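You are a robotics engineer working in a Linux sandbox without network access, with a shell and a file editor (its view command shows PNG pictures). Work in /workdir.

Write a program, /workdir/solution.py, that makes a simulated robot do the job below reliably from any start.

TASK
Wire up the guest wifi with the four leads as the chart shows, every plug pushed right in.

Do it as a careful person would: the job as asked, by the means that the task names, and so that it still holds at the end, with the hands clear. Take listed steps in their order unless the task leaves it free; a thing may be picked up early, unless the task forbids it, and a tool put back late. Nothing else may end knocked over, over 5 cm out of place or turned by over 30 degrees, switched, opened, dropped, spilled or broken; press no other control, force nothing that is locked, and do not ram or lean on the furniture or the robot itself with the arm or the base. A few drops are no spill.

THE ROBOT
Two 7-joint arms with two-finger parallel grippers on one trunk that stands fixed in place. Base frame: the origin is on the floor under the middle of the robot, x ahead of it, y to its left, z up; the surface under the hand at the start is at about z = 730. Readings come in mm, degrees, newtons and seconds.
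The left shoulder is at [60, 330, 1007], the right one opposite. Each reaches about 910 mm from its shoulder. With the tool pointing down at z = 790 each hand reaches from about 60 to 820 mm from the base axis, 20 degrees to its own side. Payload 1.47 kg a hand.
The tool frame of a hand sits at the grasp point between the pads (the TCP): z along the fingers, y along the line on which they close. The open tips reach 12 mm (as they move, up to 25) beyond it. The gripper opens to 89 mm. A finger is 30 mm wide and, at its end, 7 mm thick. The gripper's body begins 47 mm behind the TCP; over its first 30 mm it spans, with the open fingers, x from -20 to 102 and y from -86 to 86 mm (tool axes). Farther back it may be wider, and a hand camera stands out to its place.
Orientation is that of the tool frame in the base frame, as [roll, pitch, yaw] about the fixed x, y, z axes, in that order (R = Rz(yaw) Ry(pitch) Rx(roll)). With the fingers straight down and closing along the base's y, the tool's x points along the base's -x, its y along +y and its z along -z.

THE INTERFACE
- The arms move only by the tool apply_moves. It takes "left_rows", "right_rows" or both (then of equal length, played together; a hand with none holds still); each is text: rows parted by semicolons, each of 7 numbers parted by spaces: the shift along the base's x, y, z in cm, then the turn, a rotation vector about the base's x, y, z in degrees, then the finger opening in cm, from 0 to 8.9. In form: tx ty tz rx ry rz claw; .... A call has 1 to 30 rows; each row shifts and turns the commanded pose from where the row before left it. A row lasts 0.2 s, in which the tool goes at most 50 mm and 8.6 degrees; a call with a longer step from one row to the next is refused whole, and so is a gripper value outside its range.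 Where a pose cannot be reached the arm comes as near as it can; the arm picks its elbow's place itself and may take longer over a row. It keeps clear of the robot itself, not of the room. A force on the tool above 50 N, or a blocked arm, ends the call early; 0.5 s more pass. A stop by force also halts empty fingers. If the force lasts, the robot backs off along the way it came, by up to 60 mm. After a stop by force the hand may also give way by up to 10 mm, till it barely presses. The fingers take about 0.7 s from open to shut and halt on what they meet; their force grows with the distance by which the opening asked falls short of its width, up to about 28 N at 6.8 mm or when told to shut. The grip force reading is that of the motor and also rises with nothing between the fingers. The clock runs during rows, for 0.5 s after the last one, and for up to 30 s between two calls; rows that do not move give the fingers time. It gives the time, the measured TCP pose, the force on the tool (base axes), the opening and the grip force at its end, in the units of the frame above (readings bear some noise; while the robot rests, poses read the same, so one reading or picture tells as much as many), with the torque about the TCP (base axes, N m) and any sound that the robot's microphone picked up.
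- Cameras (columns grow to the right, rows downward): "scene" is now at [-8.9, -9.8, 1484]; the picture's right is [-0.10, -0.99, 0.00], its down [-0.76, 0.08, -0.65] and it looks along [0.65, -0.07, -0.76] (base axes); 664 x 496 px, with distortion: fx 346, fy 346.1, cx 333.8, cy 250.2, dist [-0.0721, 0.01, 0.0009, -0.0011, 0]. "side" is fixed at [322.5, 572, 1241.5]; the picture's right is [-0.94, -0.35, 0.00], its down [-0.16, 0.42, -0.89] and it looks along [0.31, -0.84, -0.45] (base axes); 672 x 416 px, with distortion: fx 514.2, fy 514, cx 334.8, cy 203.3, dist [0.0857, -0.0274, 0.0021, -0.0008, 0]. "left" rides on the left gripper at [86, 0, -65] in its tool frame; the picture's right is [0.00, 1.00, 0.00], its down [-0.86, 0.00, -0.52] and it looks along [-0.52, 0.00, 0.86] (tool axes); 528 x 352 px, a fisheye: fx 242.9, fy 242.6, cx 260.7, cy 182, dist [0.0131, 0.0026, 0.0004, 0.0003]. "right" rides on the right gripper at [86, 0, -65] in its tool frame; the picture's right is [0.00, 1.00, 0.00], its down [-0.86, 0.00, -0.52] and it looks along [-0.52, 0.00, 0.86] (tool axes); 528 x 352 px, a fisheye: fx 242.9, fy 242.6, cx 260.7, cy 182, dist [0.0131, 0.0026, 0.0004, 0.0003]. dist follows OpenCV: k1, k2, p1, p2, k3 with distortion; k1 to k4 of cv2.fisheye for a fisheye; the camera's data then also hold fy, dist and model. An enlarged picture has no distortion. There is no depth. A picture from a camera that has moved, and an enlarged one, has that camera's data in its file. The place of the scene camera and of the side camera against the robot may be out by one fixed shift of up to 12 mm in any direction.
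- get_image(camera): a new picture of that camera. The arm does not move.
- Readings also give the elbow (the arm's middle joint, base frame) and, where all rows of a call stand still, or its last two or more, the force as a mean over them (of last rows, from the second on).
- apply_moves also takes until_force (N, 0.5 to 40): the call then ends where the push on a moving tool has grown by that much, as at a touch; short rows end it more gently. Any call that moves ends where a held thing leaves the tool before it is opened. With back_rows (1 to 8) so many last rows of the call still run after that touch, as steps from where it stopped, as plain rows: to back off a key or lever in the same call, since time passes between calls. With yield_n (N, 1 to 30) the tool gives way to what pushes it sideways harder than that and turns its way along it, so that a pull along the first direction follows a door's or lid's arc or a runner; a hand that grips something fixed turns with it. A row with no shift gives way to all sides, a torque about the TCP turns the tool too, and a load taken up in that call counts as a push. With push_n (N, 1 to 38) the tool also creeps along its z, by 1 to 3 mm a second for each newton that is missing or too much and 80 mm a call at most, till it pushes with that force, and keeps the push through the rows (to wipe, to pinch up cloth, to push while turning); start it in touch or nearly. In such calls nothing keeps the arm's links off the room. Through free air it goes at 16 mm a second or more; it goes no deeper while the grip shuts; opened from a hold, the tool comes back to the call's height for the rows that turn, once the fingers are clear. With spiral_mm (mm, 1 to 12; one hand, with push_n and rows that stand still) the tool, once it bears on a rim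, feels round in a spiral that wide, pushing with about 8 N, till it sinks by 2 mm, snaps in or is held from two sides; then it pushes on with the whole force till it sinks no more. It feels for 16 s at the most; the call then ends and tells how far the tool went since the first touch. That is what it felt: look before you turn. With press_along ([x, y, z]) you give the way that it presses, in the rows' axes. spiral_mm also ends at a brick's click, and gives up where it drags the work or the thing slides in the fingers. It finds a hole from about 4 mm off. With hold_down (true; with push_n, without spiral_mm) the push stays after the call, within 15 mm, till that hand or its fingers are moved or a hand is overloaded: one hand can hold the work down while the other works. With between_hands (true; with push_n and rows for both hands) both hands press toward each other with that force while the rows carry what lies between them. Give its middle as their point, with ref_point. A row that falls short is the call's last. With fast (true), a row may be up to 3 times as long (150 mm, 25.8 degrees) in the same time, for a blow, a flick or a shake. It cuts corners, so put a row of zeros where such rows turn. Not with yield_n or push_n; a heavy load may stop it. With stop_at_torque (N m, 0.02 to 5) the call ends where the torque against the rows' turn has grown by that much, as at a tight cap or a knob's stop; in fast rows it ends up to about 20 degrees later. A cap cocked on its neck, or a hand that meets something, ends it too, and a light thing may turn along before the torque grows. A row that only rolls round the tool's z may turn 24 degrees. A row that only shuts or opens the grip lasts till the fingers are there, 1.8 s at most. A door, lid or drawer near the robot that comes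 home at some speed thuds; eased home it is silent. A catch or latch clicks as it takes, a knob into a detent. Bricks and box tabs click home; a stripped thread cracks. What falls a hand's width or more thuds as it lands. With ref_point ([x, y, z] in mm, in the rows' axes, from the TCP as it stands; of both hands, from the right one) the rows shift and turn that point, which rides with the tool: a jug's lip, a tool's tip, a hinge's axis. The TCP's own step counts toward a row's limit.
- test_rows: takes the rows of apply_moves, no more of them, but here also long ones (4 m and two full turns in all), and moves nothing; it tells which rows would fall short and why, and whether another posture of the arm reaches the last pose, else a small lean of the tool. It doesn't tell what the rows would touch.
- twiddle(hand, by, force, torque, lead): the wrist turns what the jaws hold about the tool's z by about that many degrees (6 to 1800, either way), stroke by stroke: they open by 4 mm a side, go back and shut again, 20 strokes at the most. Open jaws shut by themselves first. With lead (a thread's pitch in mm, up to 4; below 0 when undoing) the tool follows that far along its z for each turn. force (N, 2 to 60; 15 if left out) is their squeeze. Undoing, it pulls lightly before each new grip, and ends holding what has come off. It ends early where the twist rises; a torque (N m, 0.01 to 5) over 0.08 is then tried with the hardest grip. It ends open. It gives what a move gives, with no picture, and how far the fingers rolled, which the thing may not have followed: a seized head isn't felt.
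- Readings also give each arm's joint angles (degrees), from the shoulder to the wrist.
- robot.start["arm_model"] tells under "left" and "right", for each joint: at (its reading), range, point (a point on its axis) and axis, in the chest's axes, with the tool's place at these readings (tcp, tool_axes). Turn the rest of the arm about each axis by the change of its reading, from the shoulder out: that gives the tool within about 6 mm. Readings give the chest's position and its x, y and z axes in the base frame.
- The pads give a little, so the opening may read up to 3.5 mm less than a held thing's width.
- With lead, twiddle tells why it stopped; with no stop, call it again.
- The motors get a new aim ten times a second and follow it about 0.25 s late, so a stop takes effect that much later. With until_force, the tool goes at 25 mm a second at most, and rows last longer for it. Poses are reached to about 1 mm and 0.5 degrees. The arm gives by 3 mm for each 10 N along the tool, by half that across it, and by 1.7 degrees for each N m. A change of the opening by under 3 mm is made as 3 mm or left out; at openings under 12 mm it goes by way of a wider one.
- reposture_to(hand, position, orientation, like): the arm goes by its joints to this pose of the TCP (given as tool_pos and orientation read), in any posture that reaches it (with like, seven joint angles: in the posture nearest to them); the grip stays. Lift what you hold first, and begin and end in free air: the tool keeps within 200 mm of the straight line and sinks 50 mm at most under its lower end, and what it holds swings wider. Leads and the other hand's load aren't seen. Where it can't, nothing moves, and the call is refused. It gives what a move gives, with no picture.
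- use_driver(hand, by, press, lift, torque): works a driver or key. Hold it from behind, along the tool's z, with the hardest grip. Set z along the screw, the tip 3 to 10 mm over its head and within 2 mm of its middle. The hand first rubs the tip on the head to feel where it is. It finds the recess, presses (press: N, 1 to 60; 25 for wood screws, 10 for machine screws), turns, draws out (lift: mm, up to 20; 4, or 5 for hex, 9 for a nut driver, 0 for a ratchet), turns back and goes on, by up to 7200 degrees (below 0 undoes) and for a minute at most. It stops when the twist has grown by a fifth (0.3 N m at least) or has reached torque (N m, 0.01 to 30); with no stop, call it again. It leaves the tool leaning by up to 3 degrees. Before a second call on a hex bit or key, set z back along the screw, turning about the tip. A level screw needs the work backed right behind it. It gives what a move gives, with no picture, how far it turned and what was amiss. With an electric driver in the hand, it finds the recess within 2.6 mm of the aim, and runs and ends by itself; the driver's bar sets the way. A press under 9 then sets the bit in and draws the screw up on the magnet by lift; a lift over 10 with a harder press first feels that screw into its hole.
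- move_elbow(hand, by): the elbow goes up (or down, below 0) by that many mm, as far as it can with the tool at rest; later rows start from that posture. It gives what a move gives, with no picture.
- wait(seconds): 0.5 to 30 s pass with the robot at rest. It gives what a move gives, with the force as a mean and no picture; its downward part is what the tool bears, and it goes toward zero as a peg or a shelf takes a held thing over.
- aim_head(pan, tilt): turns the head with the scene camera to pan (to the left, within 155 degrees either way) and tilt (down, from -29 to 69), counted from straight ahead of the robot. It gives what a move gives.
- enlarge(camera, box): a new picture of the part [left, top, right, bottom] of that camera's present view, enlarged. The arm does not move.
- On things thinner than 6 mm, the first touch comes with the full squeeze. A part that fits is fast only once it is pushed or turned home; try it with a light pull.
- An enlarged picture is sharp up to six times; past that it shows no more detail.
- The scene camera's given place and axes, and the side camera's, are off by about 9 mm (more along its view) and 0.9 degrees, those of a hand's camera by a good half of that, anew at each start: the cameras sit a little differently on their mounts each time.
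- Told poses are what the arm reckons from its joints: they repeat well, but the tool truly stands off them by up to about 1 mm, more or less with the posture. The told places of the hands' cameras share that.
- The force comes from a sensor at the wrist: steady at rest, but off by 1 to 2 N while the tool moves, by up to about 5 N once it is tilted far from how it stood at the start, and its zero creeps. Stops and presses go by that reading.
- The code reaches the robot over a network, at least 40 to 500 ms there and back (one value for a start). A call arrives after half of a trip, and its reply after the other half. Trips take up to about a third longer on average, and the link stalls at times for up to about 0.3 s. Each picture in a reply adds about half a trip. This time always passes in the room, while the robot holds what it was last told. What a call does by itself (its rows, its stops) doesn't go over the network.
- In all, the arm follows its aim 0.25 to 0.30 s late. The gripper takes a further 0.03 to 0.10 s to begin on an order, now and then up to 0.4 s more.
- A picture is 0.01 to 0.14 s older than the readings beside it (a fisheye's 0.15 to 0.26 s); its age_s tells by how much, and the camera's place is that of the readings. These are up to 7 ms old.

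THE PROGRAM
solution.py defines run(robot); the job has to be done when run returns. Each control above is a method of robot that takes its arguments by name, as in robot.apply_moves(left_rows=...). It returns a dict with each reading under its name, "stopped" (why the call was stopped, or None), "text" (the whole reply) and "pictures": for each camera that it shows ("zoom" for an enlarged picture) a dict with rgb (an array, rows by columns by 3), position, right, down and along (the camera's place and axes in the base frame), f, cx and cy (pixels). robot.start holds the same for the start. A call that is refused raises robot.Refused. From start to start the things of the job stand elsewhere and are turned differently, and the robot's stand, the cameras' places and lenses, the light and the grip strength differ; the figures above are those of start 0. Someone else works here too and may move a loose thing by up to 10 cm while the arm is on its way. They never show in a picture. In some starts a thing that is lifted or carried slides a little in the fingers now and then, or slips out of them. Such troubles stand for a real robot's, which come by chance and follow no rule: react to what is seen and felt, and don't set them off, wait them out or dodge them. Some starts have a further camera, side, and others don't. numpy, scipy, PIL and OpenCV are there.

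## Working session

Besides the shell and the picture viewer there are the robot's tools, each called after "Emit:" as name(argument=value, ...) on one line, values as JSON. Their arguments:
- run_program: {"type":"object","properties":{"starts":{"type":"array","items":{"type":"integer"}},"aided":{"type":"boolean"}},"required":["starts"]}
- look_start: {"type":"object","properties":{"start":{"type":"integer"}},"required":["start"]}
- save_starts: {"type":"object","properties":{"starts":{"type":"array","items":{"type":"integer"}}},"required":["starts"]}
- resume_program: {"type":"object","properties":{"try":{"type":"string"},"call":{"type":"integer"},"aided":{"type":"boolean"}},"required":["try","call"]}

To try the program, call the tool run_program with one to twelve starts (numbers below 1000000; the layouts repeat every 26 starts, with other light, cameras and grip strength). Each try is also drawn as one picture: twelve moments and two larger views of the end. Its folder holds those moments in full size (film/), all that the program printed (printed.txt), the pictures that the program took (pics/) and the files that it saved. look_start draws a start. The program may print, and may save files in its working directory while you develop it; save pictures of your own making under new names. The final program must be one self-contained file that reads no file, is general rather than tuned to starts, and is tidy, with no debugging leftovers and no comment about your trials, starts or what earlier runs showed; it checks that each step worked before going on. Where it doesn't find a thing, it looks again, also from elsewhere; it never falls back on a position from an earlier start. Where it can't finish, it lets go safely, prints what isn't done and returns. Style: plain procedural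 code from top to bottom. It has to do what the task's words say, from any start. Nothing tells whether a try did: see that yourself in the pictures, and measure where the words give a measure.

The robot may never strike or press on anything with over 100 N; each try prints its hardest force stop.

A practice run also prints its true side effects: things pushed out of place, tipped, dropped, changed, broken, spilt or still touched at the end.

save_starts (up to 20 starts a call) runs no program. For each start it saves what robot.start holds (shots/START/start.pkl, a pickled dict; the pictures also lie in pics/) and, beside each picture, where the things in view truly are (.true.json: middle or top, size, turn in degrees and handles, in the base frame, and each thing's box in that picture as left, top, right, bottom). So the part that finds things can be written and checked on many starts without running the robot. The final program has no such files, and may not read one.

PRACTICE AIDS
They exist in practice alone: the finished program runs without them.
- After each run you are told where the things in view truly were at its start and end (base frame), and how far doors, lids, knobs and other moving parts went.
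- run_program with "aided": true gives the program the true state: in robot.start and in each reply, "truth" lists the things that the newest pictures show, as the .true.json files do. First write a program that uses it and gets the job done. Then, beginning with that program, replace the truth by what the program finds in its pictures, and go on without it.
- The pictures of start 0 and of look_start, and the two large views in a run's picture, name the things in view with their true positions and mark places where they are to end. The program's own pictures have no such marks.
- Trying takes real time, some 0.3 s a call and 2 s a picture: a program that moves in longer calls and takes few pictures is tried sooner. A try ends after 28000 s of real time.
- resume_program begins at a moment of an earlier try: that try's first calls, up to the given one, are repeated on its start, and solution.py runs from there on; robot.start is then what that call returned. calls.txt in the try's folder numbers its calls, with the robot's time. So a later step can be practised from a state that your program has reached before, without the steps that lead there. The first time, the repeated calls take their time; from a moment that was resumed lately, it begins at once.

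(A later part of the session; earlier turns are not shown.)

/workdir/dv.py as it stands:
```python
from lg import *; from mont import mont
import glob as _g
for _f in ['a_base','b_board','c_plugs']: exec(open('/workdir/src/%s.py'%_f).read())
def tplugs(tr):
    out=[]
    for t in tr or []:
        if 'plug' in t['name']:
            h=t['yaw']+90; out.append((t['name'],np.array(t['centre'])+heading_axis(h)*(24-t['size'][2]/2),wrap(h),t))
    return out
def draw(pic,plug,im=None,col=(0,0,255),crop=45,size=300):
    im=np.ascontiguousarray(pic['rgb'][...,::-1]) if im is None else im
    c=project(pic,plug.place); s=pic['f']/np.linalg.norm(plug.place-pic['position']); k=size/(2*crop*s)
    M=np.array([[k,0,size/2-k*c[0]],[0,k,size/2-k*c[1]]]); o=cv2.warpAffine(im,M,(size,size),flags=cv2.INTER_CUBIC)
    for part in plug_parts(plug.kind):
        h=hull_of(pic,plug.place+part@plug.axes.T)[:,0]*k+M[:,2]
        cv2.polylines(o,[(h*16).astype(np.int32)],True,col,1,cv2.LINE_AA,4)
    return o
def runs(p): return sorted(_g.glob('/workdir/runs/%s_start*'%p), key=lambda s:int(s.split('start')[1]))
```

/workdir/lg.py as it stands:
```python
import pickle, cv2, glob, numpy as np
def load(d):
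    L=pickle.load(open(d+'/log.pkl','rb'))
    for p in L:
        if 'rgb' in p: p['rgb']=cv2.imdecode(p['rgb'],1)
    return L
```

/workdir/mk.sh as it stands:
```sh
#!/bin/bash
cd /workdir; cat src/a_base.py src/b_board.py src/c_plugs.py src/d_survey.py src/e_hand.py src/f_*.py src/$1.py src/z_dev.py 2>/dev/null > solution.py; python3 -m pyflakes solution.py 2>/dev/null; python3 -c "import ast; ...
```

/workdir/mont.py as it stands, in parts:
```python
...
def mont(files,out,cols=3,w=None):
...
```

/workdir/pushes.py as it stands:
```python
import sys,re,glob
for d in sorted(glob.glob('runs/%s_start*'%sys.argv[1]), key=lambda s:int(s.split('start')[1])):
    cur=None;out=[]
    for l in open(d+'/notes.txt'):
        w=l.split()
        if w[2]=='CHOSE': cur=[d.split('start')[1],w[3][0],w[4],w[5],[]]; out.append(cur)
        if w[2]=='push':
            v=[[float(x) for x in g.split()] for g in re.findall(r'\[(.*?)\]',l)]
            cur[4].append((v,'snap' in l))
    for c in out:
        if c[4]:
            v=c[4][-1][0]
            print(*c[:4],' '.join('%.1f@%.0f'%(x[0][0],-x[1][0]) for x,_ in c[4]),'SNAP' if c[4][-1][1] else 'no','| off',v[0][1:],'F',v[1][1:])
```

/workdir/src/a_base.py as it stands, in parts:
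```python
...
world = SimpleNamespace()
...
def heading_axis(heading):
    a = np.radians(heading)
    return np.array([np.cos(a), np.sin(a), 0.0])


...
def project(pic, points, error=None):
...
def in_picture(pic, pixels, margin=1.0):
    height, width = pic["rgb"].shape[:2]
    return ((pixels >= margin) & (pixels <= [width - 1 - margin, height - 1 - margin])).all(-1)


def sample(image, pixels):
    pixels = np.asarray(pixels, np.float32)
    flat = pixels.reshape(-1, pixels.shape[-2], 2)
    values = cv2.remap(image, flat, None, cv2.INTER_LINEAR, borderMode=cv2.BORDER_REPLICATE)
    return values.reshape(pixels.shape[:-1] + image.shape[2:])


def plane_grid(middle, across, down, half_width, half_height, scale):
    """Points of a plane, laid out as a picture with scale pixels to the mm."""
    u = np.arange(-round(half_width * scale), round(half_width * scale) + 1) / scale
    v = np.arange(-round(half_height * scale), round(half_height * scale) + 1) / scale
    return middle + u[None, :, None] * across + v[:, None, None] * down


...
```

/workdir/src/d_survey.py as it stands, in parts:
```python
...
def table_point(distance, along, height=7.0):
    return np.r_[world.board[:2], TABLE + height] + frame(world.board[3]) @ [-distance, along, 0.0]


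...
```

```bash
cd /workdir && cat > nv.py <<'EOF'
import sys,re
d='runs/%s/notes.txt'%sys.argv[1]
keep=sys.argv[2].split(',') if len(sys.argv)>2 and sys.argv[2]!='-' else None
a=int(sys.argv[3]) if len(sys.argv)>3 else 0; b=int(sys.argv[4]) if len(sys.argv)>4 else 10**9
for l in open(d):
    w=l.split()
    if len(w)<3 or not w[0].isdigit(): continue
    if not a<=int(w[0])<=b: continue
    if (keep and w[2] in keep) or (not keep and w[2] not in('push','kind','costs')): print(l.rstrip()[:200])
EOF
python3 nv.py 014_start0 CHOSE,PRESS,blocked,short,inspect | head -70; python3 nv.py 014_start0 - 330 420
```

```text
27 39 CHOSE right black 5 in -88.96 10 0 0 [176.0 -186.0] -92.10
29 45 inspect black round [1.3 -0.7 -0.2] -88.75 0.86
56 94 PRESS 5 [0.0 0.0] in
64 104 CHOSE right black 4 in 93.73 10 0 0 [176.0 138.0] 124.80
66 108 inspect black round [-0.7 0.5 -3.9] 92.60 0.93
91 154 PRESS 4 [0.0 0.0] in
99 165 CHOSE right yellow 9 in -80.66 10 0 0 [92.0 -234.0] -94.73
101 170 inspect yellow network [1.1 -1.1 -2.6] -86.89 1.00
128 214 PRESS 9 [0.0 0.0] in
136 223 CHOSE left blue 0 in 109.77 10 0 0 [332.0 114.0] 106.26
138 228 inspect blue network [0.3 -0.4 -4.3] 109.85 1.00
164 276 PRESS 0 [0.0 0.0] in
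172 285 CHOSE left yellow 3 aside 77.82 0 -12 0 [140.0 102.0] 107.16
174 291 inspect yellow network [0.7 -1.3 -2.6] 79.03 1.00
193 326 CHOSE right yellow 3 in 117.92 10 0 0 [164.0 54.0] 114.16
195 331 inspect yellow network [1.1 0.3 -3.0] 115.72 1.00
227 381 PRESS 3 [0.0 0.0] stuck
238 403 CHOSE right white 8 in -47.17 10 0 0 [80.0 -90.0] -78.13
240 407 inspect white small [0.4 -1.4 -2.6] -48.95 1.00
265 448 PRESS 8 [0.0 0.0] in
273 458 CHOSE left blue 1 in -115.35 10 0 0 [236.0 90.0] -125.20
275 463 inspect blue network [-1.1 -2.0 -3.6] -115.70 1.00
300 508 PRESS 1 [0.0 0.0] in
308 517 CHOSE right white 7 in 84.68 10 0 0 [200.0 -6.0] 124.80
310 522 inspect white usb [-0.2 -0.6 -2.3] 85.02 0.91
322 539 CHOSE right yellow 3 aside 165.57 0 0 0 [188.0 78.0] 116.19
324 545 inspect yellow network [1.8 -0.3 0.0] 166.87 1.00
349 588 CHOSE right yellow 3 in 132.69 10 0 0 [188.0 78.0] 116.19
351 594 inspect yellow network [3.0 2.6 -0.0] 129.34 0.83
368 622 CHOSE right white 7 in 120.95 10 0 0 [260.0 -114.0] 124.80
370 627 inspect white usb [1.0 0.9 -0.1] 116.80 1.00
402 681 PRESS 7 [0.0 0.0] stuck
414 709 CHOSE right white 7 aside 120.55 0 0 0 [260.0 -126.0] 124.80
416 715 inspect white usb [-1.5 2.8 -2.3] 124.20 1.00
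434 743 CHOSE right white 7 in 138.36 10 0 0 [260.0 -126.0] 124.80
436 749 inspect white usb [1.7 2.5 -4.4] 127.07 0.93
461 794 PRESS 7 [0.0 0.0] in
469 803 short left 3 130.49 10 11 left hand would fall short: row 3 (row 3: the arm is stretched; short by 15.0 mm and 4.0 degrees; another posture of the arm reaches the last pose)
470 803 CHOSE right yellow 3 in 130.49 10 0 0 [188.0 78.0] 116.19
472 809 inspect yellow network [2.4 2.8 -0.0] 126.73 0.82
489 838 short left 3 127.66 10 11 left hand would fall short: row 3 (row 3: the arm is stretched; short by 16.0 mm and 4.0 degrees; another posture of the arm reaches the last pose)
490 838 short left 3 127.66 18 11 left hand would fall short: row 3 (row 3: the arm is stretched; short by 16.0 mm and 4.0 degrees; another posture of the arm reaches the last pose)
491 838 CHOSE right yellow 3 in 127.66 10 0 0 [188.0 78.0] 116.19
493 843 inspect yellow network [1.9 3.1 -0.0] 124.00 0.83
510 872 short left 3 128.40 0 7 left hand would fall short: row 3 (row 3: the arm is stretched; short by 15.0 mm and 4.0 degrees; another posture of the arm reaches the last pose)
511 872 CHOSE left yellow 3 aside 128.40 0 0 -180 [188.0 78.0] 116.19
513 877 inspect yellow network [2.7 3.5 -0.0] 124.09 0.83
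531 905 short left 3 127.71 10 11 left hand would fall short: row 3 (row 3: the arm is stretched; short by 15.0 mm and 4.0 degrees; another posture of the arm reaches the last pose)
532 905 short left 3 127.71 18 11 left hand would fall short: row 3 (row 3: the arm is stretched; short by 15.0 mm and 4.0 degrees; another posture of the arm reaches the last pose)
533 905 CHOSE right yellow 3 in 127.71 10 0 0 [188.0 78.0] 116.19
535 910 inspect yellow network [2.2 3.0 -0.0] 123.90 0.83
330 558 touch [0.1 -0.2 -1.2] [0.0 -0.2 0.5]
332 561 closed 20.00 28.00 [0.1 -0.5 0.7] [0.4 -0.7 0.1]
336 566 closed 20.30 27.70 [-0.1 -0.6 4.9] [0.2 -0.2 0.1]
340 576 carried True  [0.5 -0.4 -0.2] 20.90 (69.10 34.30 -40.60 104.20 27.50 51.60 -100.20)
342 581 down [526.0 -14.5 -0.1]
348 588 SURVEY 10 ((7 (216 -5) 110) (3 (183 78) 133))
349 588 CHOSE right yellow 3 in 132.69 10 0 0 [188.0 78.0] 116.19
351 594 inspect yellow network [3.0 2.6 -0.0] 129.34 0.83
356 605 touch [0.5 -0.6 -1.3] [-0.2 -0.6 0.8]
358 609 closed 14.00 28.30 [0.2 -0.6 1.1] [1.6 -0.5 2.3]
359 611 carried True  [0.5 -0.5 -0.6] 14.00 (56.50 35.60 -30.10 105.40 37.20 48.50 -111.50)
361 614 down [524.9 -14.3 0.7]
367 622 SURVEY 11 ((7 (224 -9) 121) (3 (187 79) 130))
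368 622 CHOSE right white 7 in 120.95 10 0 0 [260.0 -114.0] 124.80
370 627 inspect white usb [1.0 0.9 -0.1] 116.80 1.00
376 639 touch [0.2 0.4 1.0] [0.3 -0.4 0.9]
378 642 closed 16.00 27.90 [-0.2 0.3 1.1] [0.5 -0.3 0.2]
379 642 inhand [-0.2 0.0 -7.7] 0.91
380 653 carried True  [0.2 0.2 0.0] 16.00 (60.40 48.90 -59.00 100.60 51.70 50.70 -18.50)
382 654 inhand [0.1 -0.3 -9.7] 0.87
402 681 PRESS 7 [0.0 0.0] stuck
405 696 carried True  [0.4 -0.3 0.0] 16.00 (61.10 9.20 -48.90 135.50 23.30 44.40 -130.10)
407 702 down [452.9 -206.4 1.6]
413 709 SURVEY 12 ((7 (253 -119) 121) (3 (190 77) 131))
414 709 CHOSE right white 7 aside 120.55 0 0 0 [260.0 -126.0] 124.80
416 715 inspect white usb [-1.5 2.8 -2.3] 124.20 1.00
```

View /workdir/runs/014_start0/film.png

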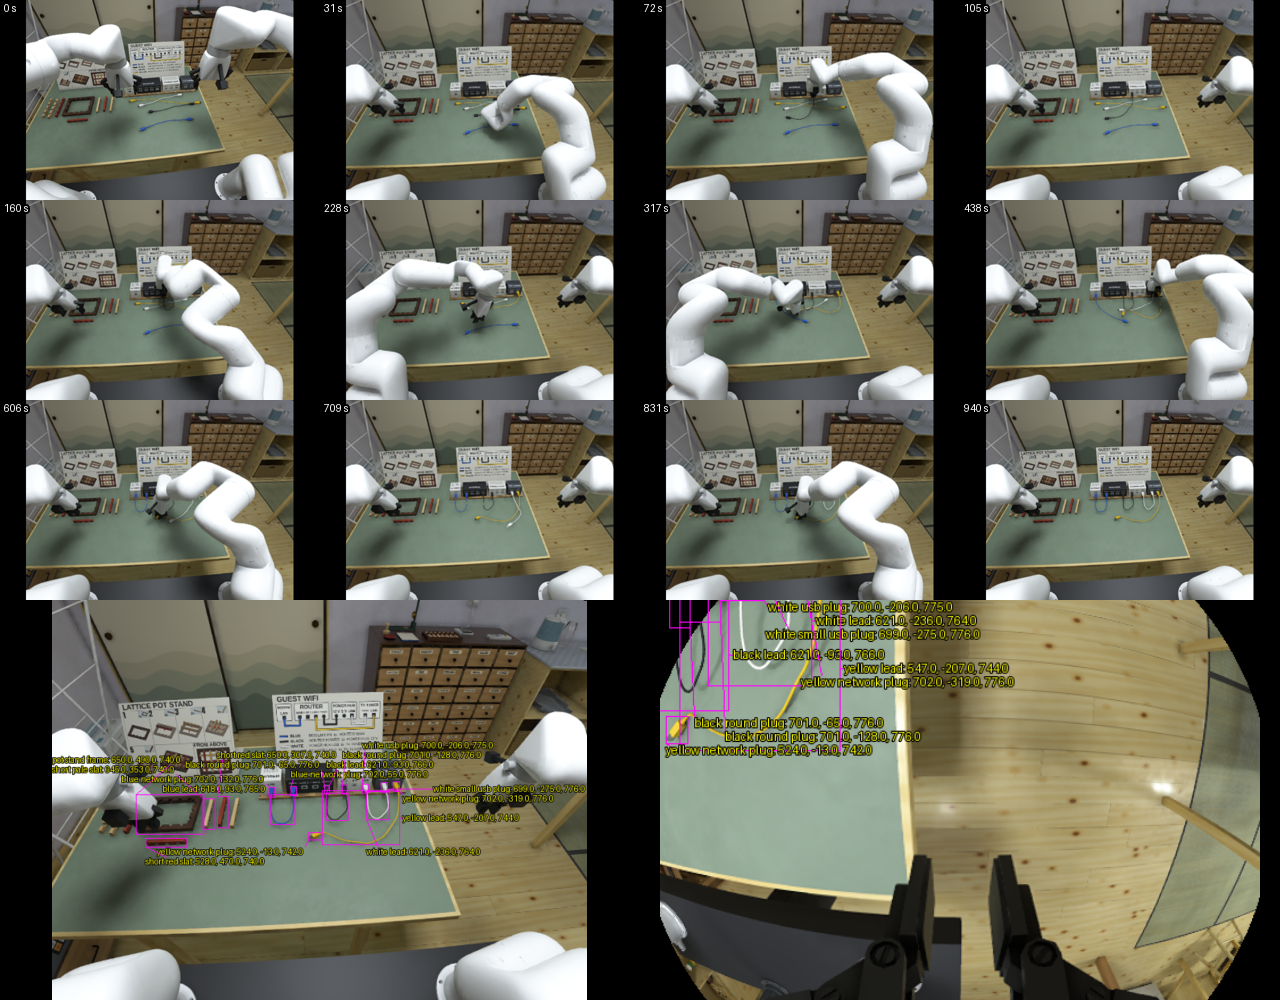

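```bash
cd /workdir && python3 nv.py 014_start0 - 172 237; python3 nv.py 014_start0 push 195 230; python3 nv.py 014_start0 - 308 330;  python3 nv.py 014_start0 push 380 402;  python3 nv.py 014_start0 push,inhand 436 462
```

```text
172 285 CHOSE left yellow 3 aside 77.82 0 -12 0 [140.0 102.0] 107.16
174 291 inspect yellow network [0.7 -1.3 -2.6] 79.03 1.00
180 304 touch [0.1 0.9 0.1] [0.5 -0.3 0.9]
182 307 closed 17.60 27.90 [0.2 0.9 1.3] [0.5 -0.3 0.8]
183 307 inhand [0.6 4.0 -0.7] 0.83
184 313 carried True  [0.3 -0.1 0.2] 17.60 (19.50 36.40 17.20 101.70 -31.20 39.50 163.70)
186 317 down [574.5 8.9 1.1]
192 326 SURVEY 5 ((1 (216 32) -116) (7 (111 140) 84) (8 (43 -137) -54) (3 (136 102) 118))
193 326 CHOSE right yellow 3 in 117.92 10 0 0 [164.0 54.0] 114.16
195 331 inspect yellow network [1.1 0.3 -3.0] 115.72 1.00
200 342 touch [0.4 0.3 1.2] [-0.1 -0.1 1.2]
202 344 closed 16.00 27.70 [0.7 0.4 1.8] [0.6 0.1 0.5]
203 344 inhand [1.6 2.9 -0.2] 1.00
204 351 carried True  [0.4 0.3 0.6] 16.40 (63.50 53.10 -49.40 83.60 41.30 53.20 7.20)
206 353 inhand [-2.0 -3.1 18.6] 0.76
227 381 PRESS 3 [0.0 0.0] stuck
230 393 carried True  [0.6 -0.2 0.1] 16.00 (49.30 31.40 -26.50 102.80 30.10 52.40 -106.80)
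231 395 down [549.6 -36.7 30.9]
237 403 SURVEY 6 ((1 (216 32) -116) (7 (127 131) 75) (8 (56 -137) -47) (3 (176 67) 178))
211 360 push [-1.6 -0.0 -0.1] [-2.0 -0.1 -0.2] [0.9 -0.3 0.2] [0.2 0.1 -0.4] ()
212 361 push [-1.5 0.4 -0.8] [-8.0 -1.4 1.1] [2.9 -0.6 0.6] [0.2 0.4 -0.3] ()
213 363 push [-1.1 0.5 -2.0] [-10.9 -1.0 0.6] [4.4 -1.0 2.8] [0.1 0.5 -0.1] ()
214 364 push [-0.8 0.8 -2.5] [-11.3 -0.6 -1.5] [6.4 -1.6 4.5] [-0.1 -0.1 -0.3] ()
215 365 push [-0.5 0.8 -3.0] [-15.1 -0.9 -1.9] [8.2 -1.7 5.4] [-0.3 0.3 -0.1] ()
216 366 push [0.4 0.9 -4.8] [-18.4 -1.5 -2.5] [9.4 -2.0 7.3] [0.0 0.4 -0.3] ()
217 368 push [1.3 0.7 -6.3] [-20.0 -1.7 -3.9] [10.5 -1.9 8.9] [0.2 0.3 0.0] ()
218 369 push [3.1 0.0 -8.6] [-20.0 -2.1 -5.0] [10.9 -1.7 10.8] [-0.2 0.2 -0.2] ()
219 370 push [9.5 -0.3 -1.9] [-12.2 0.1 -1.4] [6.9 -1.7 4.2] [0.3 -0.7 -0.3] ()
220 372 push [9.5 -0.3 -2.1] [-18.3 -1.2 0.2] [9.1 -1.7 4.8] [0.1 0.1 -0.2] ()
221 373 push [10.3 -0.3 -2.6] [-21.7 -2.4 -0.9] [10.4 -2.1 6.2] [-0.1 0.2 -0.4] ()
222 374 push [11.5 0.1 -3.7] [-22.5 -2.3 -1.5] [11.4 -3.0 7.9] [0.0 0.2 -0.3] ()
223 376 push [12.0 0.0 -3.9] [-25.7 -1.2 -1.3] [12.9 -3.3 8.4] [-0.2 0.4 -0.0] ()
224 377 push [13.0 -0.1 -3.8] [-28.7 -2.2 -1.4] [14.0 -3.4 8.7] [0.0 0.2 -0.2] ()
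225 378 push [14.0 -0.0 -4.0] [-31.4 -3.0 -0.8] [15.1 -4.0 9.4] [0.0 0.3 -0.2] ()
226 380 push [14.9 0.2 -3.8] [-32.7 -2.0 -1.4] [16.4 -4.6 9.8] [0.1 0.1 0.1] ()
227 381 push [15.5 -0.2 -3.5] [-36.7 -3.1 0.0] [17.9 -4.5 10.1] [-0.2 -0.0 -0.0] ()
308 517 CHOSE right white 7 in 84.68 10 0 0 [200.0 -6.0] 124.80
310 522 inspect white usb [-0.2 -0.6 -2.3] 85.02 0.91
315 531 touch [0.6 -0.2 13.2] [1.9 -0.5 1.9]
321 539 SURVEY 9 ((7 (119 49) 88) (3 (155 38) 166))
322 539 CHOSE right yellow 3 aside 165.57 0 0 0 [188.0 78.0] 116.19
324 545 inspect yellow network [1.8 -0.3 0.0] 166.87 1.00
330 558 touch [0.1 -0.2 -1.2] [0.0 -0.2 0.5]
387 662 push [-0.5 0.3 -0.0] [0.3 -0.1 -0.2] [0.6 0.2 -0.1] [-0.1 0.3 -0.0] ()
388 663 push [0.9 0.4 0.5] [-2.3 0.2 2.1] [1.4 0.1 -0.6] [0.0 0.3 0.0] ()
389 664 push [1.7 0.1 0.5] [-5.2 -0.3 1.1] [2.7 0.2 0.9] [-0.1 0.2 -0.5] ()
390 666 push [2.1 0.2 0.5] [-7.3 -0.4 0.2] [4.4 0.1 1.9] [-0.1 0.4 -0.0] ()
391 667 push [2.6 0.1 0.6] [-12.2 -1.3 0.7] [5.9 0.2 2.7] [-0.2 0.3 -0.0] ()
392 668 push [3.0 -0.2 0.8] [-14.8 -1.2 0.4] [7.7 0.1 3.6] [0.0 0.2 -0.2] ()
393 670 push [3.1 -0.1 0.8] [-19.1 -0.2 1.3] [9.6 -0.1 4.4] [0.1 0.5 -0.2] ()
394 671 push [3.1 -0.1 0.7] [-23.4 -1.2 1.1] [11.6 -0.3 5.6] [0.0 0.4 -0.4] ()
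395 672 push [3.2 -0.1 0.7] [-29.8 -0.5 2.5] [13.6 -0.7 6.7] [0.0 0.4 -0.6] ()
396 673 push [4.7 -0.1 0.7] [-28.0 -0.6 -1.0] [14.3 -0.7 8.4] [0.2 0.2 -0.1] ()
397 675 push [5.3 -0.0 0.6] [-31.6 -1.1 0.3] [15.8 -0.7 9.1] [0.2 -0.0 -0.2] ()
398 676 push [6.7 -0.0 0.5] [-34.0 -1.0 -0.3] [16.5 -1.0 10.1] [-0.1 0.3 -0.1] ()
399 677 push [8.7 -0.1 0.9] [-34.4 -0.8 -1.4] [16.7 -1.2 10.5] [-0.2 0.1 -0.2] ()
400 679 push [10.6 -0.1 1.3] [-33.9 -0.4 -1.3] [16.9 -1.4 10.7] [-0.2 0.0 -0.2] ()
401 680 push [13.4 -0.2 1.5] [-33.8 0.1 -1.4] [16.3 -1.4 11.1] [0.1 -0.0 -0.2] ()
402 681 push [15.2 -0.1 1.6] [-32.9 -0.8 -2.5] [16.7 -1.5 11.6] [0.1 -0.0 -0.3] ()
445 763 inhand [0.1 2.1 6.4] 0.95
448 776 inhand [0.9 1.0 11.0] 0.84
453 784 push [-0.3 -0.1 -0.1] [0.1 0.0 0.1] [0.5 -0.3 -0.3] [-0.3 0.2 -0.3] ()
454 785 push [0.8 -0.3 -0.9] [-2.3 -0.0 -0.5] [1.5 -0.1 0.3] [-0.3 0.4 -0.3] ()
455 786 push [1.3 -0.2 -0.8] [-5.2 -0.1 0.4] [3.1 -0.1 0.9] [0.2 0.3 -0.3] ()
456 788 push [2.3 -0.0 -0.9] [-9.4 -0.0 0.5] [4.2 -0.2 2.1] [-0.0 0.1 -0.0] ()
457 789 push [2.5 -0.1 -0.9] [-12.6 0.4 -0.7] [6.0 0.0 2.9] [0.0 0.5 0.0] ()
458 790 push [3.9 -0.3 -1.0] [-15.3 -0.7 -0.3] [6.7 -0.0 3.6] [-0.1 0.3 -0.5] ()
459 792 push [4.7 -0.3 -0.9] [-18.5 -0.1 -0.5] [8.0 -0.1 4.1] [-0.2 0.4 -0.0] ()
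460 793 push [4.8 -0.4 -0.9] [-23.3 -0.9 1.0] [10.1 0.1 4.9] [0.2 0.2 -0.2] ()
461 794 push [8.8 -0.3 -0.8] [-15.0 -0.4 -3.4] [8.3 -0.0 6.1] [0.1 -0.1 -0.1] (heard: snap)
```

```bash
cd /workdir && python3 pushes.py 014 | cut -c1-230; grep -h inhand runs/014_start*/notes.txt | awk '{print $4,$5,$6,$7}' | paste - - - - | head -50
```

```text
0 r black 5 -1.2@0 1.0@0 2.1@3 3.0@6 3.4@8 3.8@10 5.2@12 5.4@16 5.5@18 6.3@22 6.5@24 7.0@27 11.0@23 SNAP | off [1.1, -0.2] F [-1.0, -2.0]
0 r black 4 -0.6@0 0.3@3 1.5@8 2.2@10 2.9@12 3.3@15 4.2@18 4.8@21 4.9@25 9.1@20 SNAP | off [0.2, -0.0] F [-1.1, -2.2]
0 r yellow 9 -0.7@0 1.7@0 3.6@1 4.6@4 5.8@5 8.2@5 9.0@7 9.9@10 12.1@9 12.4@14 14.5@10 SNAP | off [0.8, 0.1] F [0.8, -2.7]
0 l blue 0 -0.7@0 2.0@0 3.5@3 4.6@4 6.8@4 7.8@6 8.5@9 9.7@10 11.9@10 13.5@10 SNAP | off [0.8, 0.1] F [1.2, -1.3]
0 r yellow 3 -1.6@2 -1.5@8 -1.1@11 -0.8@11 -0.5@15 0.4@18 1.3@20 3.1@20 9.5@12 9.5@18 10.3@22 11.5@22 12.0@26 13.0@29 14.0@31 14.9@33 15.5@37 no | off [-0.2, -3.5] F [-3.1, 0.0]
0 r white 8 -0.6@0 0.6@3 1.2@6 2.0@9 2.1@12 2.3@14 3.3@16 3.3@21 6.9@16 SNAP | off [0.6, 0.1] F [0.7, -2.3]
0 l blue 1 -0.5@-0 1.5@0 2.9@3 3.7@5 6.0@4 6.7@6 7.9@10 8.8@11 8.9@15 11.3@11 13.0@13 SNAP | off [0.5, 0.2] F [0.6, -2.1]
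0 r white 7 -0.5@-0 0.9@2 1.7@5 2.1@7 2.6@12 3.0@15 3.1@19 3.1@23 3.2@30 4.7@28 5.3@32 6.7@34 8.7@34 10.6@34 13.4@34 15.2@33 no | off [-0.1, 1.6] F [-0.8, -2.5]
0 r white 7 -0.3@-0 0.8@2 1.3@5 2.3@9 2.5@13 3.9@15 4.7@18 4.8@23 8.8@15 SNAP | off [-0.3, -0.8] F [-0.4, -3.4]
1 r black 5 -0.5@0 1.0@1 2.6@4 3.3@7 4.2@8 4.6@10 5.3@14 5.7@16 6.2@19 9.3@16 SNAP | off [-0.3, -0.0] F [-1.4, -2.1]
1 r black 4 -0.2@0 1.4@0 3.0@3 4.0@5 4.9@7 6.0@10 6.7@12 8.9@11 10.6@11 SNAP | off [-0.2, -0.5] F [-0.7, -1.5]
1 l blue 0 -0.5@-0 1.8@-0 3.4@1 4.6@5 5.8@4 8.0@6 8.7@8 9.5@10 9.6@15 12.3@11 13.6@16 SNAP | off [0.6, -0.2] F [1.2, -1.2]
1 l blue 1 -0.7@-0 1.2@-0 3.0@3 4.2@4 5.8@4 7.1@5 7.5@9 8.2@12 9.5@12 9.6@17 13.5@12 SNAP | off [0.5, 0.1] F [0.7, -1.7]
1 r white 8 -0.8@2 0.1@5 0.6@8 0.9@9 1.1@13 2.0@16 4.8@13 SNAP | off [-0.6, -0.3] F [-0.3, -1.8]
1 r yellow 9 -0.4@-0 1.3@-0 2.8@2 4.5@5 6.6@4 7.1@7 7.6@9 8.3@12 8.9@15 9.0@18 12.2@15 SNAP | off [-0.4, 0.5] F [-0.4, -2.3]
[0.6 4.9 -0.8] 0.97	[0.3 4.5 -1.4] 0.95	[1.9 2.7 1.4] 0.89	[1.9 4.0 -1.9] 0.98
[0.4 3.5 -0.3] 0.99	[0.2 4.1 -0.9] 0.98	[0.6 3.0 -0.9] 1.00	[0.2 3.6 -1.0] 1.00
[0.6 4.0 -0.7] 0.83	[1.6 2.9 -0.2] 1.00	[-2.0 -3.1 18.6] 0.76	[0.4 2.2 -1.1] 0.95
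[0.7 2.8 0.2] 0.95	[0.5 2.7 -0.8] 0.98	[0.3 4.5 -2.5] 0.91	[-0.2 0.0 -7.7] 0.91
[0.1 -0.3 -9.7] 0.87	[0.1 2.1 6.4] 0.95	[0.9 1.0 11.0] 0.84	[-0.1 3.7 5.8] 0.93
[0.5 3.1 -1.4] 1.00	[0.4 3.8 1.4] 0.88	[0.6 4.4 -1.1] 1.00	[0.8 3.8 -0.6] 0.98
[-0.2 4.0 0.2] 1.00	[0.4 3.3 -0.5] 0.99	[0.7 3.6 -0.2] 0.99	[0.5 2.6 -0.0] 0.87
[0.7 1.4 -0.8] 0.84	[0.7 0.6 -0.1] 0.79	[0.0 3.6 -4.5] 0.91	[0.3 3.0 -2.5] 0.98
[7.1 -2.3 0.5] 0.98	[-0.1 5.3 5.3] 0.90	[-0.7 4.4 -1.8] 0.95	[0.9 4.0 1.2] 0.88
[-0.1 4.8 -1.7] 1.00	[0.6 3.2 -0.8] 0.96	[1.2 2.6 -0.6] 1.00	[0.2 4.3 -1.8] 0.90
[-0.6 3.6 -0.9] 1.00	[0.3 1.8 -0.9] 0.89	[-0.9 1.5 6.9] 0.85	[1.0 2.2 -1.0] 0.99
[3.3 0.1 -1.3] 0.95	[0.6 2.2 -0.8] 1.00	[0.6 3.4 -0.4] 1.00	[-0.2 4.1 5.3] 0.89
[0.6 2.7 -1.4] 0.94	[0.5 2.5 1.0] 0.91	[0.1 4.1 -1.5] 0.99	[0.4 1.3 -1.2] 0.87
[0.9 2.0 -7.3] 0.84	[-0.1 3.3 -1.2] 0.90	[0.0 2.1 -0.6] 0.96	[0.5 3.2 -1.1] 0.91
[0.5 3.0 -0.9] 1.00	[0.1 1.7 -0.0] 0.82	[-0.3 2.7 -1.1] 0.98	[-0.8 3.9 -1.2] 0.99
[0.8 1.7 0.0] 0.94	[0.7 2.6 -0.8] 0.99	[1.0 -0.1 -0.3] 0.96	[1.8 0.2 1.1] 0.98
[0.7 2.4 5.4] 0.89	[-5.8 4.4 -18.2] 0.63	[0.3 1.8 -3.8] 0.85	[-0.8 1.0 -3.8] 0.54
[0.9 7.5 -4.3] 0.97	[0.5 4.2 -0.8] 0.98	[-3.6 6.6 -10.7] 0.80	[0.1 7.9 -5.1] 0.98
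[1.5 1.1 1.3] 0.99	[-3.1 -1.7 -9.3] 0.76	[1.5 -0.9 6.1] 0.74	[1.0 -1.2 6.6] 0.82
[-2.1 -1.6 -8.0] 0.75	[-0.6 0.3 10.9] 0.91	[0.2 4.6 5.4] 0.92	[0.5 4.6 -1.3] 0.99
[0.6 2.9 0.2] 0.91	[0.8 1.7 -1.7] 0.87	[0.6 2.7 -7.0] 0.95	[-0.0 -0.5 4.4] 0.80
[0.3 1.4 -3.9] 0.91	[0.2 3.9 -1.9] 0.91	[0.3 2.8 -0.2] 1.00	[0.5 3.1 -1.7] 0.89
[1.4 1.8 -1.0] 1.00	[0.6 1.7 -0.1] 0.98	[0.5 2.2 0.0] 0.98	[0.8 1.7 0.9] 0.91
[0.3 4.1 -1.4] 0.99	[0.1 5.7 -2.4] 0.91	[-0.4 4.6 -1.3] 0.99	[0.0 0.0 -0.7] 0.89
[-0.2 0.1 -3.5] 0.78	[0.2 3.2 -1.6] 1.00	[-0.2 3.8 -1.8] 0.97	[0.5 2.8 -0.3] 0.98
[-0.0 3.3 -0.3] 1.00	[0.6 3.0 -0.1] 0.95	[0.2 2.7 -0.7] 1.00	[-1.4 0.8 5.5] 0.89
[0.1 0.8 0.2] 0.92	[0.5 0.9 1.2] 0.99	[-1.4 3.4 -0.3] 0.81	[2.6 1.5 13.2] 0.83
[-0.1 1.3 -0.0] 0.96	[-0.0 1.3 0.8] 0.98	[0.4 4.0 -2.1] 0.91	[1.0 2.5 -0.0] 1.00
[0.2 2.1 -1.6] 0.88	[0.9 2.4 -8.5] 0.89	[0.0 2.5 -10.4] 0.90	[-0.4 2.8 -12.5] 0.97
[1.0 0.5 0.2] 0.89	[1.4 2.0 -4.9] 0.97	[0.1 4.6 6.4] 0.95	[0.4 4.3 -1.8] 0.97
[0.8 3.9 -2.6] 0.91	[1.4 3.2 -1.1] 0.99	[-0.3 2.8 -0.9] 1.00	[-0.0 4.6 -1.9] 0.91
[0.4 2.6 6.3] 0.99	[0.9 2.3 2.9] 0.99	[-1.2 2.3 -0.5] 0.82	[2.2 3.0 8.7] 0.93
[2.6 3.0 -1.5] 1.00	[-0.0 3.8 5.0] 0.89	[0.9 3.2 0.5] 0.99	[0.3 0.4 -0.7] 0.85
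[1.3 1.2 -5.1] 0.82	[0.3 0.3 0.7] 0.95	[-0.1 0.9 9.6] 0.91	[-0.4 3.3 3.2] 0.98
[0.4 2.7 3.8] 1.00	[0.4 3.8 -0.8] 0.87	[0.5 4.0 -0.6] 0.95	[-0.3 2.2 -0.6] 0.98
[-0.8 3.7 -1.2] 0.99	[0.2 2.5 -0.3] 0.90	[0.3 2.2 -0.4] 0.98	[0.9 2.1 -0.1] 0.99
[3.9 -1.4 0.3] 0.93	[0.9 0.5 0.2] 0.99		Traceback (most recent call last):
  File "/workdir/pushes.py", line 4, in <module>
    for l in open(d+'/notes.txt'):
             ~~~~^^^^^^^^^^^^^^^^
FileNotFoundError: [Errno 2] No such file or directory: 'runs/014_start2/notes.txt'
```

```bash
cd /workdir && sed -i 's/    cur=None;out=\[\]/    cur=None;out=[]\n    if not glob.glob(d+"\/notes.txt"): continue/' pushes.py; cat > sm.py <<'EOF'
import sys,re,glob
# one line for each turn
for d in sorted(glob.glob('runs/%s_start*'%sys.argv[1]), key=lambda s:int(s.split('start')[1])):
    if len(sys.argv)>2 and d.split('start')[1] not in sys.argv[2].split(','): continue
    if not glob.glob(d+'/notes.txt'): continue
    print('==',d); line=''; last=None; sv=''
    for l in open(d+'/notes.txt'):
        w=l.split(); v=[[float(x) for x in g.split()] for g in re.findall(r'\[([-\d. ]*?)\]',l)]
        if len(w)<3: continue
        k=w[2]
        if k=='SURVEY': sv=l
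        if k=='CHOSE':
            if line: print(line)
            m=re.search(r'\(%s \((-?\d+) (-?\d+)\)'%w[5],sv)
            line='%s %s%s %s @%s,%s h%.0f t%s r%s%s'%(w[0],w[3][0],w[5],w[6],m and m.group(1),m and m.group(2),float(w[7]),w[8],w[9],' bk' if w[10]!='0' else '')
            if w[6]=='aside': line+=' ->%.0f,%.0f'%tuple(v[0])
        if k=='inspect' and float(w[-1])<.75: line+=' insp%s'%w[-1]
        if k=='blocked': line+=' BLOCKED'
        if k=='touch': line+=' T%.0f'%v[0][2]
        if k=='closed': line+=' c%.1f'%float(w[3])
        if k=='inhand': line+=' ih(%.1f %.0f %.0f)'%tuple(v[0])
        if k=='carried' and w[3]!='True': line+=' NOTCARRIED'
        if k=='down': line+=' dn%.0f'%v[0][2]
        if k=='push': last=v
        if k=='PRESS': line+=' %s(%.1f,%.1f d%.0f)'%(w[-1],last[0][1],last[0][2],last[0][0])
        if k=='NOTE': line+=' '+' '.join(w[3:])
    print(line); print('  last',sv.strip()[:150])
EOF
python3 sm.py 014 1,3,4,5,6,8,9,10
```

```text
== runs/014_start1
27 r5 in @195,-65 h-96 t10 r0 T0 c16.0 ih(-0.1 4 6) ih(0.5 3 -1) in(-0.3,-0.0 d9)
61 r4 in @134,182 h84 t10 r0 T-0 c16.0 ih(0.4 4 1) ih(0.6 4 -1) in(-0.2,-0.5 d11)
94 l0 in @227,157 h93 t10 r0 T0 c16.0 ih(0.8 4 -1) ih(-0.2 4 0) in(0.6,-0.2 d14)
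130 l1 in @196,18 h-108 t10 r0 T0 c16.0 ih(0.4 3 -0) ih(0.7 4 -0) in(0.5,0.1 d14)
164 r9 aside @45,-161 h-86 t0 r20 ->152,-78 T-0 c18.0 ih(0.5 3 -0) dn1
185 r8 in @117,-184 h-90 t10 r0 T0 c16.0 ih(0.7 1 -1) ih(0.7 1 -0) in(-0.6,-0.3 d5)
218 r9 in @162,-94 h-126 t10 r0 T-0 c16.0 ih(0.0 4 -4) ih(0.3 3 -2) in(-0.4,0.5 d12)
253 r7 in @106,47 h80 t10 r0 T14
267 r7 in @106,49 h80 t10 r0 T14
280 l7 aside @105,49 h78 t0 r0 ->200,-6 T15
294 l3 aside @78,169 h75 t0 r0 ->80,102 T0 c16.0 NOTCARRIED dn25
313 r3 in @74,126 h73 t10 r0 T4 c16.0 ih(7.1 -2 0) NOTCARRIED NOTCARRIED dn2
335 r7 in @109,49 h84 t10 r0 T14
348 l7 aside @111,43 h82 t0 r0 ->200,-6 T16
361 l3 aside @74,128 h76 t0 r0 ->140,102 T0 c16.0 NOTCARRIED dn2
379 r7 in @108,42 h75 t10 r0 insp0.59 T15
393 r3 in @74,126 h91 t10 r0 insp0.40
399 l3 in @73,126 h87 t10 r0 insp0.38
  last 398 835 SURVEY 17 ((3 (73 126) 87))
== runs/014_start3
27 r5 in @147,-165 h-89 t10 r0 T-0 c16.1 ih(-0.2 4 5) ih(0.6 3 -1) in(-0.9,-0.1 d9)
61 r4 in @195,152 h103 t10 r0 T-0 c16.1 ih(0.5 2 1) ih(0.1 4 -2) in(-0.7,0.0 d11)
97 r8 in @91,-188 h-90 t10 r0 T-0 c16.1 ih(0.4 1 -1) ih(0.9 2 -7) in(-1.3,0.0 d6)
130 r9 in @70,-257 h-92 t10 r0 T-0 c16.1 ih(-0.1 3 -1) ih(0.0 2 -1) in(-1.2,0.0 d12)
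166 l0 in @107,229 h75 t10 r0 T0 c16.1 ih(0.5 3 -1) ih(0.5 3 -1) in(0.7,-0.1 d14)
202 l3 aside @46,165 h74 t0 r-20 ->80,102 T-0 c17.8 ih(0.1 2 -0) dn0
222 l1 in @180,10 h-103 t10 r0 T0 c16.1 ih(-0.3 3 -1) ih(-0.8 4 -1) in(0.7,0.4 d15)
256 r3 in @79,107 h83 t10 r0 T-0 c16.1 ih(0.8 2 0) ih(0.7 3 -1) in(-0.3,0.2 d13)
291 r7 in @139,29 h82 t10 r0 T-0 c16.1 ih(1.0 -0 -0) ih(1.8 0 1) in(-1.1,-0.1 d9)
  last 323 559 SURVEY 9 ()
== runs/014_start4
27 r5 in @190,-119 h-102 t10 r0 T0 c16.1 ih(0.7 2 5) ih(-5.8 4 -18) in(-0.9,-0.2 d10)
61 r4 in @132,168 h73 t10 r0 T1 c16.1 ih(0.3 2 -4) ih(-0.8 1 -4) in(-0.2,0.1 d12)
95 l0 in @163,290 h76 t10 r0 T-0 c16.1 ih(0.9 8 -4) ih(0.5 4 -1) rim(-0.7,-1.0 d-0) rim(-0.4,1.0 d-0) rim(-0.2,-3.0 d-0) in(2.4,-0.2 d12)
159 l1 in @217,34 h-116 t10 r0 T-0 c16.1 ih(-3.6 7 -11) ih(0.1 8 -5) rim(-0.4,0.2 d0) rim(-0.1,1.7 d0) rim(-0.5,-2.3 d0) in(2.4,-0.3 d13)
221 r9 in @71,-168 h-77 t10 r0 T0 c16.1 ih(1.5 1 1) ih(-3.1 -2 -9) in(-1.8,0.1 d12)
256 r8 in @127,-225 h-90 t10 r0 T0 c16.1 ih(1.5 -1 6) ih(1.0 -1 7) rim(0.7,-0.9 d-0) rim(0.8,0.9 d-1) rim(-0.0,-2.9 d-1) rim(1.9,-1.4 d-1) in(-1.8,-0.3 d6)
326 r7 in @138,38 h88 t10 r0 T12
340 r7 in @140,35 h85 t10 r0 T13
354 l7 aside @144,34 h83 t0 r0 ->200,-6 T4 c16.1 dn1
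374 l3 in @113,175 h87 t10 r0 T15
388 r7 in @197,-4 h97 t10 r0 T1 c16.1 ih(-2.1 -2 -8) ih(-0.6 0 11) in(-0.8,0.3 d11)
425 r3 in @113,167 h83 t10 r0 T13
438 l3 aside @109,170 h81 t0 r0 ->128,114 T4 c16.1 NOTCARRIED dn2
457 r3 in @108,147 h79 t10 r0 T15
471 l3 aside @109,147 h80 t0 r0 ->92,102 T15
483 r3 in @110,148 h76 t10 r0 T14
497 l3 aside @111,148 h72 t0 r0 ->92,102 T14
511 r3 in @111,148 h71 t10 r0 T8
  last 510 832 SURVEY 17 ((3 (111 148) 71))
== runs/014_start5
27 r5 in @144,-132 h-104 t10 r0 T0 c16.0 ih(0.2 5 5) ih(0.5 5 -1) in(0.7,0.2 d11)
65 r9 aside @39,-209 h-80 t0 r20 ->80,-222 T-0 c18.0 ih(0.6 3 0) dn0
85 r8 in @123,-249 h-96 t10 r0 T0 c16.0 ih(0.8 2 -2) ih(0.6 3 -7) in(-0.1,0.3 d6)
120 r7 in @136,44 h125 t10 r0 T2 c16.4 ih(-0.0 -0 4) ih(0.3 1 -4) in(0.3,0.3 d10)
154 r9 in @80,-222 h-84 t10 r0 T0 c16.0 ih(0.2 4 -2) ih(0.3 3 -0) in(0.1,0.3 d14)
189 l0 in @189,283 h93 t10 r0 T1 c16.0 ih(0.5 3 -2) ih(1.4 2 -1) in(0.7,0.4 d13)
226 r3 in @79,168 h79 t10 r0 T0 c16.0 ih(0.6 2 -0) ih(0.5 2 0) in(1.2,0.2 d13)
259 l1 in @175,11 h-95 t10 r0 T1 c22.4 c22.8
283 r4 in @162,51 h86 t10 r0 T14
297 r1 in @177,16 h-94 t10 r0 T14
309 l1 aside @177,16 h-94 t0 r0 ->224,66 T7
323 r4 in @166,50 h86 t10 r0 T14
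337 r1 in @180,18 h-93 t10 r0 T14
351 l4 aside @165,51 h88 t0 r0 bk ->224,54 insp0.72 T15
365 l1 aside @180,19 h-93 t0 r0 ->224,66 T12
379 r4 in @165,50 h87 t10 r0 T14
392 r1 in @180,19 h-94 t10 r0 T14
406 l4 aside @165,50 h88 t0 r0 bk ->224,54 T15
  last 405 715 SURVEY 17 ((1 (180 19) -94) (4 (165 50) 88))
== runs/014_start6
27 l5 in @160,-139 h-80 t10 r0 T-0 c16.0 ih(0.8 2 1) ih(0.3 4 -1) in(-0.4,0.1 d10)
63 l4 in @192,158 h104 t10 r0 T0 c16.0 ih(0.1 6 -2) ih(-0.4 5 -1) in(0.3,0.4 d11)
98 r8 in @87,-163 h-81 t10 r0 T0 c16.0 ih(0.0 0 -1) ih(-0.2 0 -4) in(-0.8,-0.7 d7)
132 r9 in @64,-228 h-76 t18 r0 T0 c16.0 ih(0.2 3 -2) ih(-0.2 4 -2) in(-0.7,0.2 d13)
167 l0 in @199,258 h81 t10 r0 T-0 c16.0 ih(0.5 3 -0) ih(-0.0 3 -0) in(0.4,0.0 d14)
203 l1 in @221,36 h-118 t10 r0 T0 c16.0 ih(0.6 3 -0) ih(0.2 3 -1) in(0.4,0.3 d13)
239 r7 in @136,35 h86 t10 r0 T4 c15.5 ih(-1.4 1 6) NOTCARRIED
258 l3 in @127,169 h91 t10 r0 T14
271 r7 in @160,28 h91 t10 r0 T0 c16.0 ih(0.1 1 0) ih(0.5 1 1) in(-0.5,0.1 d10)
305 l3 in @130,168 h104 t10 r0 T0 c16.4 ih(-1.4 3 -0) NOTCARRIED NOTCARRIED dn39
325 l3 aside @119,163 h75 t0 r0 ->152,126 BLOCKED
335 r3 in @119,162 h74 t25 r0 T5 c16.4 ih(2.6 2 13) NOTCARRIED
354 l3 aside @94,162 h75 t0 r0 ->116,114 insp0.54 T0 c16.0 NOTCARRIED dn2
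373 l3 in @110,120 h66 t10 r0
381 l3 aside @110,120 h64 t0 r0 ->92,102
387 l3 in @110,120 h65 t10 r0
392 r3 aside @110,120 h64 t15 r0 ->116,102 T0 c16.0 dn0
410 r3 in @115,106 h69 t25 r0 T0 c16.0 ih(-0.1 1 -0) ih(-0.0 1 1) in(0.4,0.4 d13)
  last 409 765 SURVEY 17 ((3 (115 106) 69))
== runs/014_start8
27 r9 in @80,-209 h-79 t10 r0 T0 c16.1 ih(0.4 4 -2) ih(1.0 2 -0) in(-1.0,-0.1 d11)
63 r8 in @133,-251 h-98 t10 r0 T0 c16.1 ih(0.2 2 -2) ih(0.9 2 -8) in(-0.9,-0.1 d6)
94 l4 aside @74,172 h70 t0 r0 ->80,102 T0 c16.1 dn1
112 r4 in @78,104 h70 t10 r0 T0 c16.1 ih(0.0 2 -10) ih(-0.4 3 -12) stuck(-0.2,1.3 d6) dn0
155 r7 in @93,40 h71 t10 r0 T1 c16.1 ih(1.0 0 0) ih(1.4 2 -5) in(-0.5,-0.4 d9)
187 r5 in @153,-205 h-76 t10 r0 T0 c16.1 ih(0.1 5 6) ih(0.4 4 -2) in(-0.3,0.1 d11)
220 l0 in @215,271 h99 t10 r0 T0 c16.1 ih(0.8 4 -3) ih(1.4 3 -1) in(0.7,0.4 d14)
257 l1 aside @166,5 h-98 t0 r0 ->188,102 T4 c16.1 dn0
276 r3 in @121,176 h95 t10 r0 T0 c16.1 ih(-0.3 3 -1) ih(-0.0 5 -2) in(0.3,0.1 d15)
312 r1 in @191,88 h-90 t10 r0 T2 c16.3 ih(0.4 3 6) ih(0.9 2 3) rim(0.3,0.4 d0) rim(0.1,1.7 d0) in(0.4,-1.9 d13)
371 r4 in @138,162 h74 t10 r0 T2 c18.0 c16.3 ih(-1.2 2 -0) NOTCARRIED NOTCARRIED dn7
397 l4 in @143,147 h77 t10 r0 T2 c16.1 ih(2.2 3 9) ih(2.6 3 -2) in(0.0,0.2 d8)
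  last 434 701 SURVEY 12 ()
== runs/014_start9
27 r5 in @205,-207 h-103 t10 r0 T1 c15.9 ih(-0.0 4 5) ih(0.9 3 0) in(0.2,0.1 d9)
61 r8 in @114,-263 h-87 t10 r0 T1 c15.9 ih(0.3 0 -1) ih(1.3 1 -5) in(-0.2,0.6 d5)
93 r7 in @104,32 h69 t10 r0 T1 c15.9 ih(0.3 0 1) ih(-0.1 1 10) in(0.1,-0.6 d8)
122 l3 aside @75,213 h94 t0 r0 ->80,186 T1 c15.9 dn0
141 l0 in @118,274 h71 t10 r0 T0 c15.9 ih(-0.4 3 3) ih(0.4 3 4) in(-0.5,-0.0 d14)
175 r4 in @197,-10 h105 t10 r0 T1 c15.9 ih(0.4 4 -1) ih(0.5 4 -1) in(0.5,-0.1 d10)
206 l1 in @209,26 h-113 t10 r0 T1 c15.9 ih(-0.3 2 -1) ih(-0.8 4 -1) in(-1.0,-0.0 d14)
242 r9 aside @38,-273 h-79 t0 r20 ->80,-246 T0 c18.1 ih(0.2 2 -0) dn1
262 r9 in @81,-248 h-91 t10 r0 T1 c15.9 ih(0.3 2 -0) ih(0.9 2 -0) in(-0.5,0.4 d12)
297 r3 in @84,167 h60 t10 r0 T15
311 l3 in @83,167 h76 t10 r0 T14
325 r3 in @83,166 h72 t10 r0 T15
337 l3 aside @82,167 h77 t0 r0 ->80,102 T1 c15.9 NOTCARRIED dn20
355 r3 in @67,123 h66 t10 r0 T4 c15.5 ih(3.9 -1 0) NOTCARRIED NOTCARRIED dn14
376 l3 aside @78,120 h65 t0 r0 ->80,78 T1 c15.9 NOTCARRIED dn-0
396 r3 in @80,121 h71 t10 r0 T4 c15.9 ih(0.9 0 0) NOTCARRIED NOTCARRIED dn2
  last 417 782 SURVEY 16 ()
== runs/014_start10
27 r5 in @226,-35 h-128 t10 r0 T0 c15.9 ih(-0.1 5 5) ih(-0.7 4 -2) in(-0.3,0.1 d12)
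60 r4 in @147,177 h87 t10 r0 T4 c15.9 ih(0.9 4 1) ih(-0.1 5 -2) in(0.3,0.2 d11)
97 l0 in @184,185 h114 t10 r0 T-0 c15.9 ih(0.6 3 -1) ih(1.2 3 -1) in(0.7,0.2 d13)
130 r9 in @137,-195 h-99 t10 r0 T0 c15.9 ih(0.2 4 -2) ih(-0.6 4 -1) in(-0.7,-0.0 d13)
165 r8 in @188,-205 h-107 t10 r0 T0 c15.9 ih(0.3 2 -1) ih(-0.9 2 7) in(-0.9,-0.0 d8)
196 r7 in @108,44 h77 t10 r0 insp0.54 T14
210 r3 aside @72,160 h33 t15 r0 ->152,126 insp0.28
217 l3 aside @72,160 h33 t15 r0 ->152,126 insp0.28
223 r7 in @107,44 h83 t10 r0 T14
237 r1 aside @131,-16 h-100 t0 r0 ->188,30 T8
252 l1 in @132,-18 h-103 t10 r0 T4 c15.9 ih(1.0 2 -1) NOTCARRIED NOTCARRIED dn14
274 l3 aside @74,167 h81 t0 r0 ->80,102 T0 c15.9 dn2
294 l1 in @128,2 h-93 t10 r0 T6 c16.4 ih(3.3 0 -1) NOTCARRIED NOTCARRIED dn15
316 r3 in @78,107 h82 t10 r0 T0 c15.9 ih(0.6 2 -1) ih(0.6 3 -0) in(0.6,0.3 d13)
352 r1 in @103,31 h-73 t10 r0 T17
366 r1 aside @97,34 h-76 t0 r0 ->164,54 T16
378 l1 in @96,31 h-65 t10 r0 T12
392 r1 aside @95,28 h-64 t0 r0 ->164,54 T14
  last 391 631 SURVEY 17 ((1 (95 28) -64))
```

```bash
cd /workdir && cat > sv.py <<'EOF'
# montage of top-down maps of the surveys of a run:  sv.py run [n n n ...]
from dv import *
exec(open('src/d_survey.py').read())
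import sys
def maps(d,sel=None):
    L=load('runs/'+d); S=[p for p in L if 'survey' in p['tags']]; ims=[]
    for a,b in zip(S[::2],S[1::2]):
        if sel and not any(0<=n-b['n']<=4 for n in sel): continue
        world.mount=a['mount']; world.board=a['board']
        right, back = heading_axis(world.board[3] - 90), heading_axis(world.board[3] + 180)
        grid = plane_grid(table_point(140, 20), right, back, 340, 170, 1.2)
        top=np.zeros(grid.shape,np.uint8)
        for p in (a,b):
            px=project(p,grid); m=in_picture(p,px); top[m]=sample(p['rgb'],px)[m]
        im=np.ascontiguousarray(top[...,::-1]); cv2.putText(im,d[4:]+' %d'%b['n'],(5,400),0,.8,(0,0,255),2); ims.append(im)
    return ims
ims=[]
for a in sys.argv[1:]:
    d,*s=a.split(':'); ims+=maps(d,[int(x) for x in s[0].split(',')] if s else None)
mont(ims,'v/a.png',3 if len(ims)>4 else 2,600 if len(ims)>4 else 800)
EOF
python3 sv.py 014_start1:27,164,253,294,313,393 014_start4:27,326,374 014_start5:259,283,406
```

```text
(no output)
```

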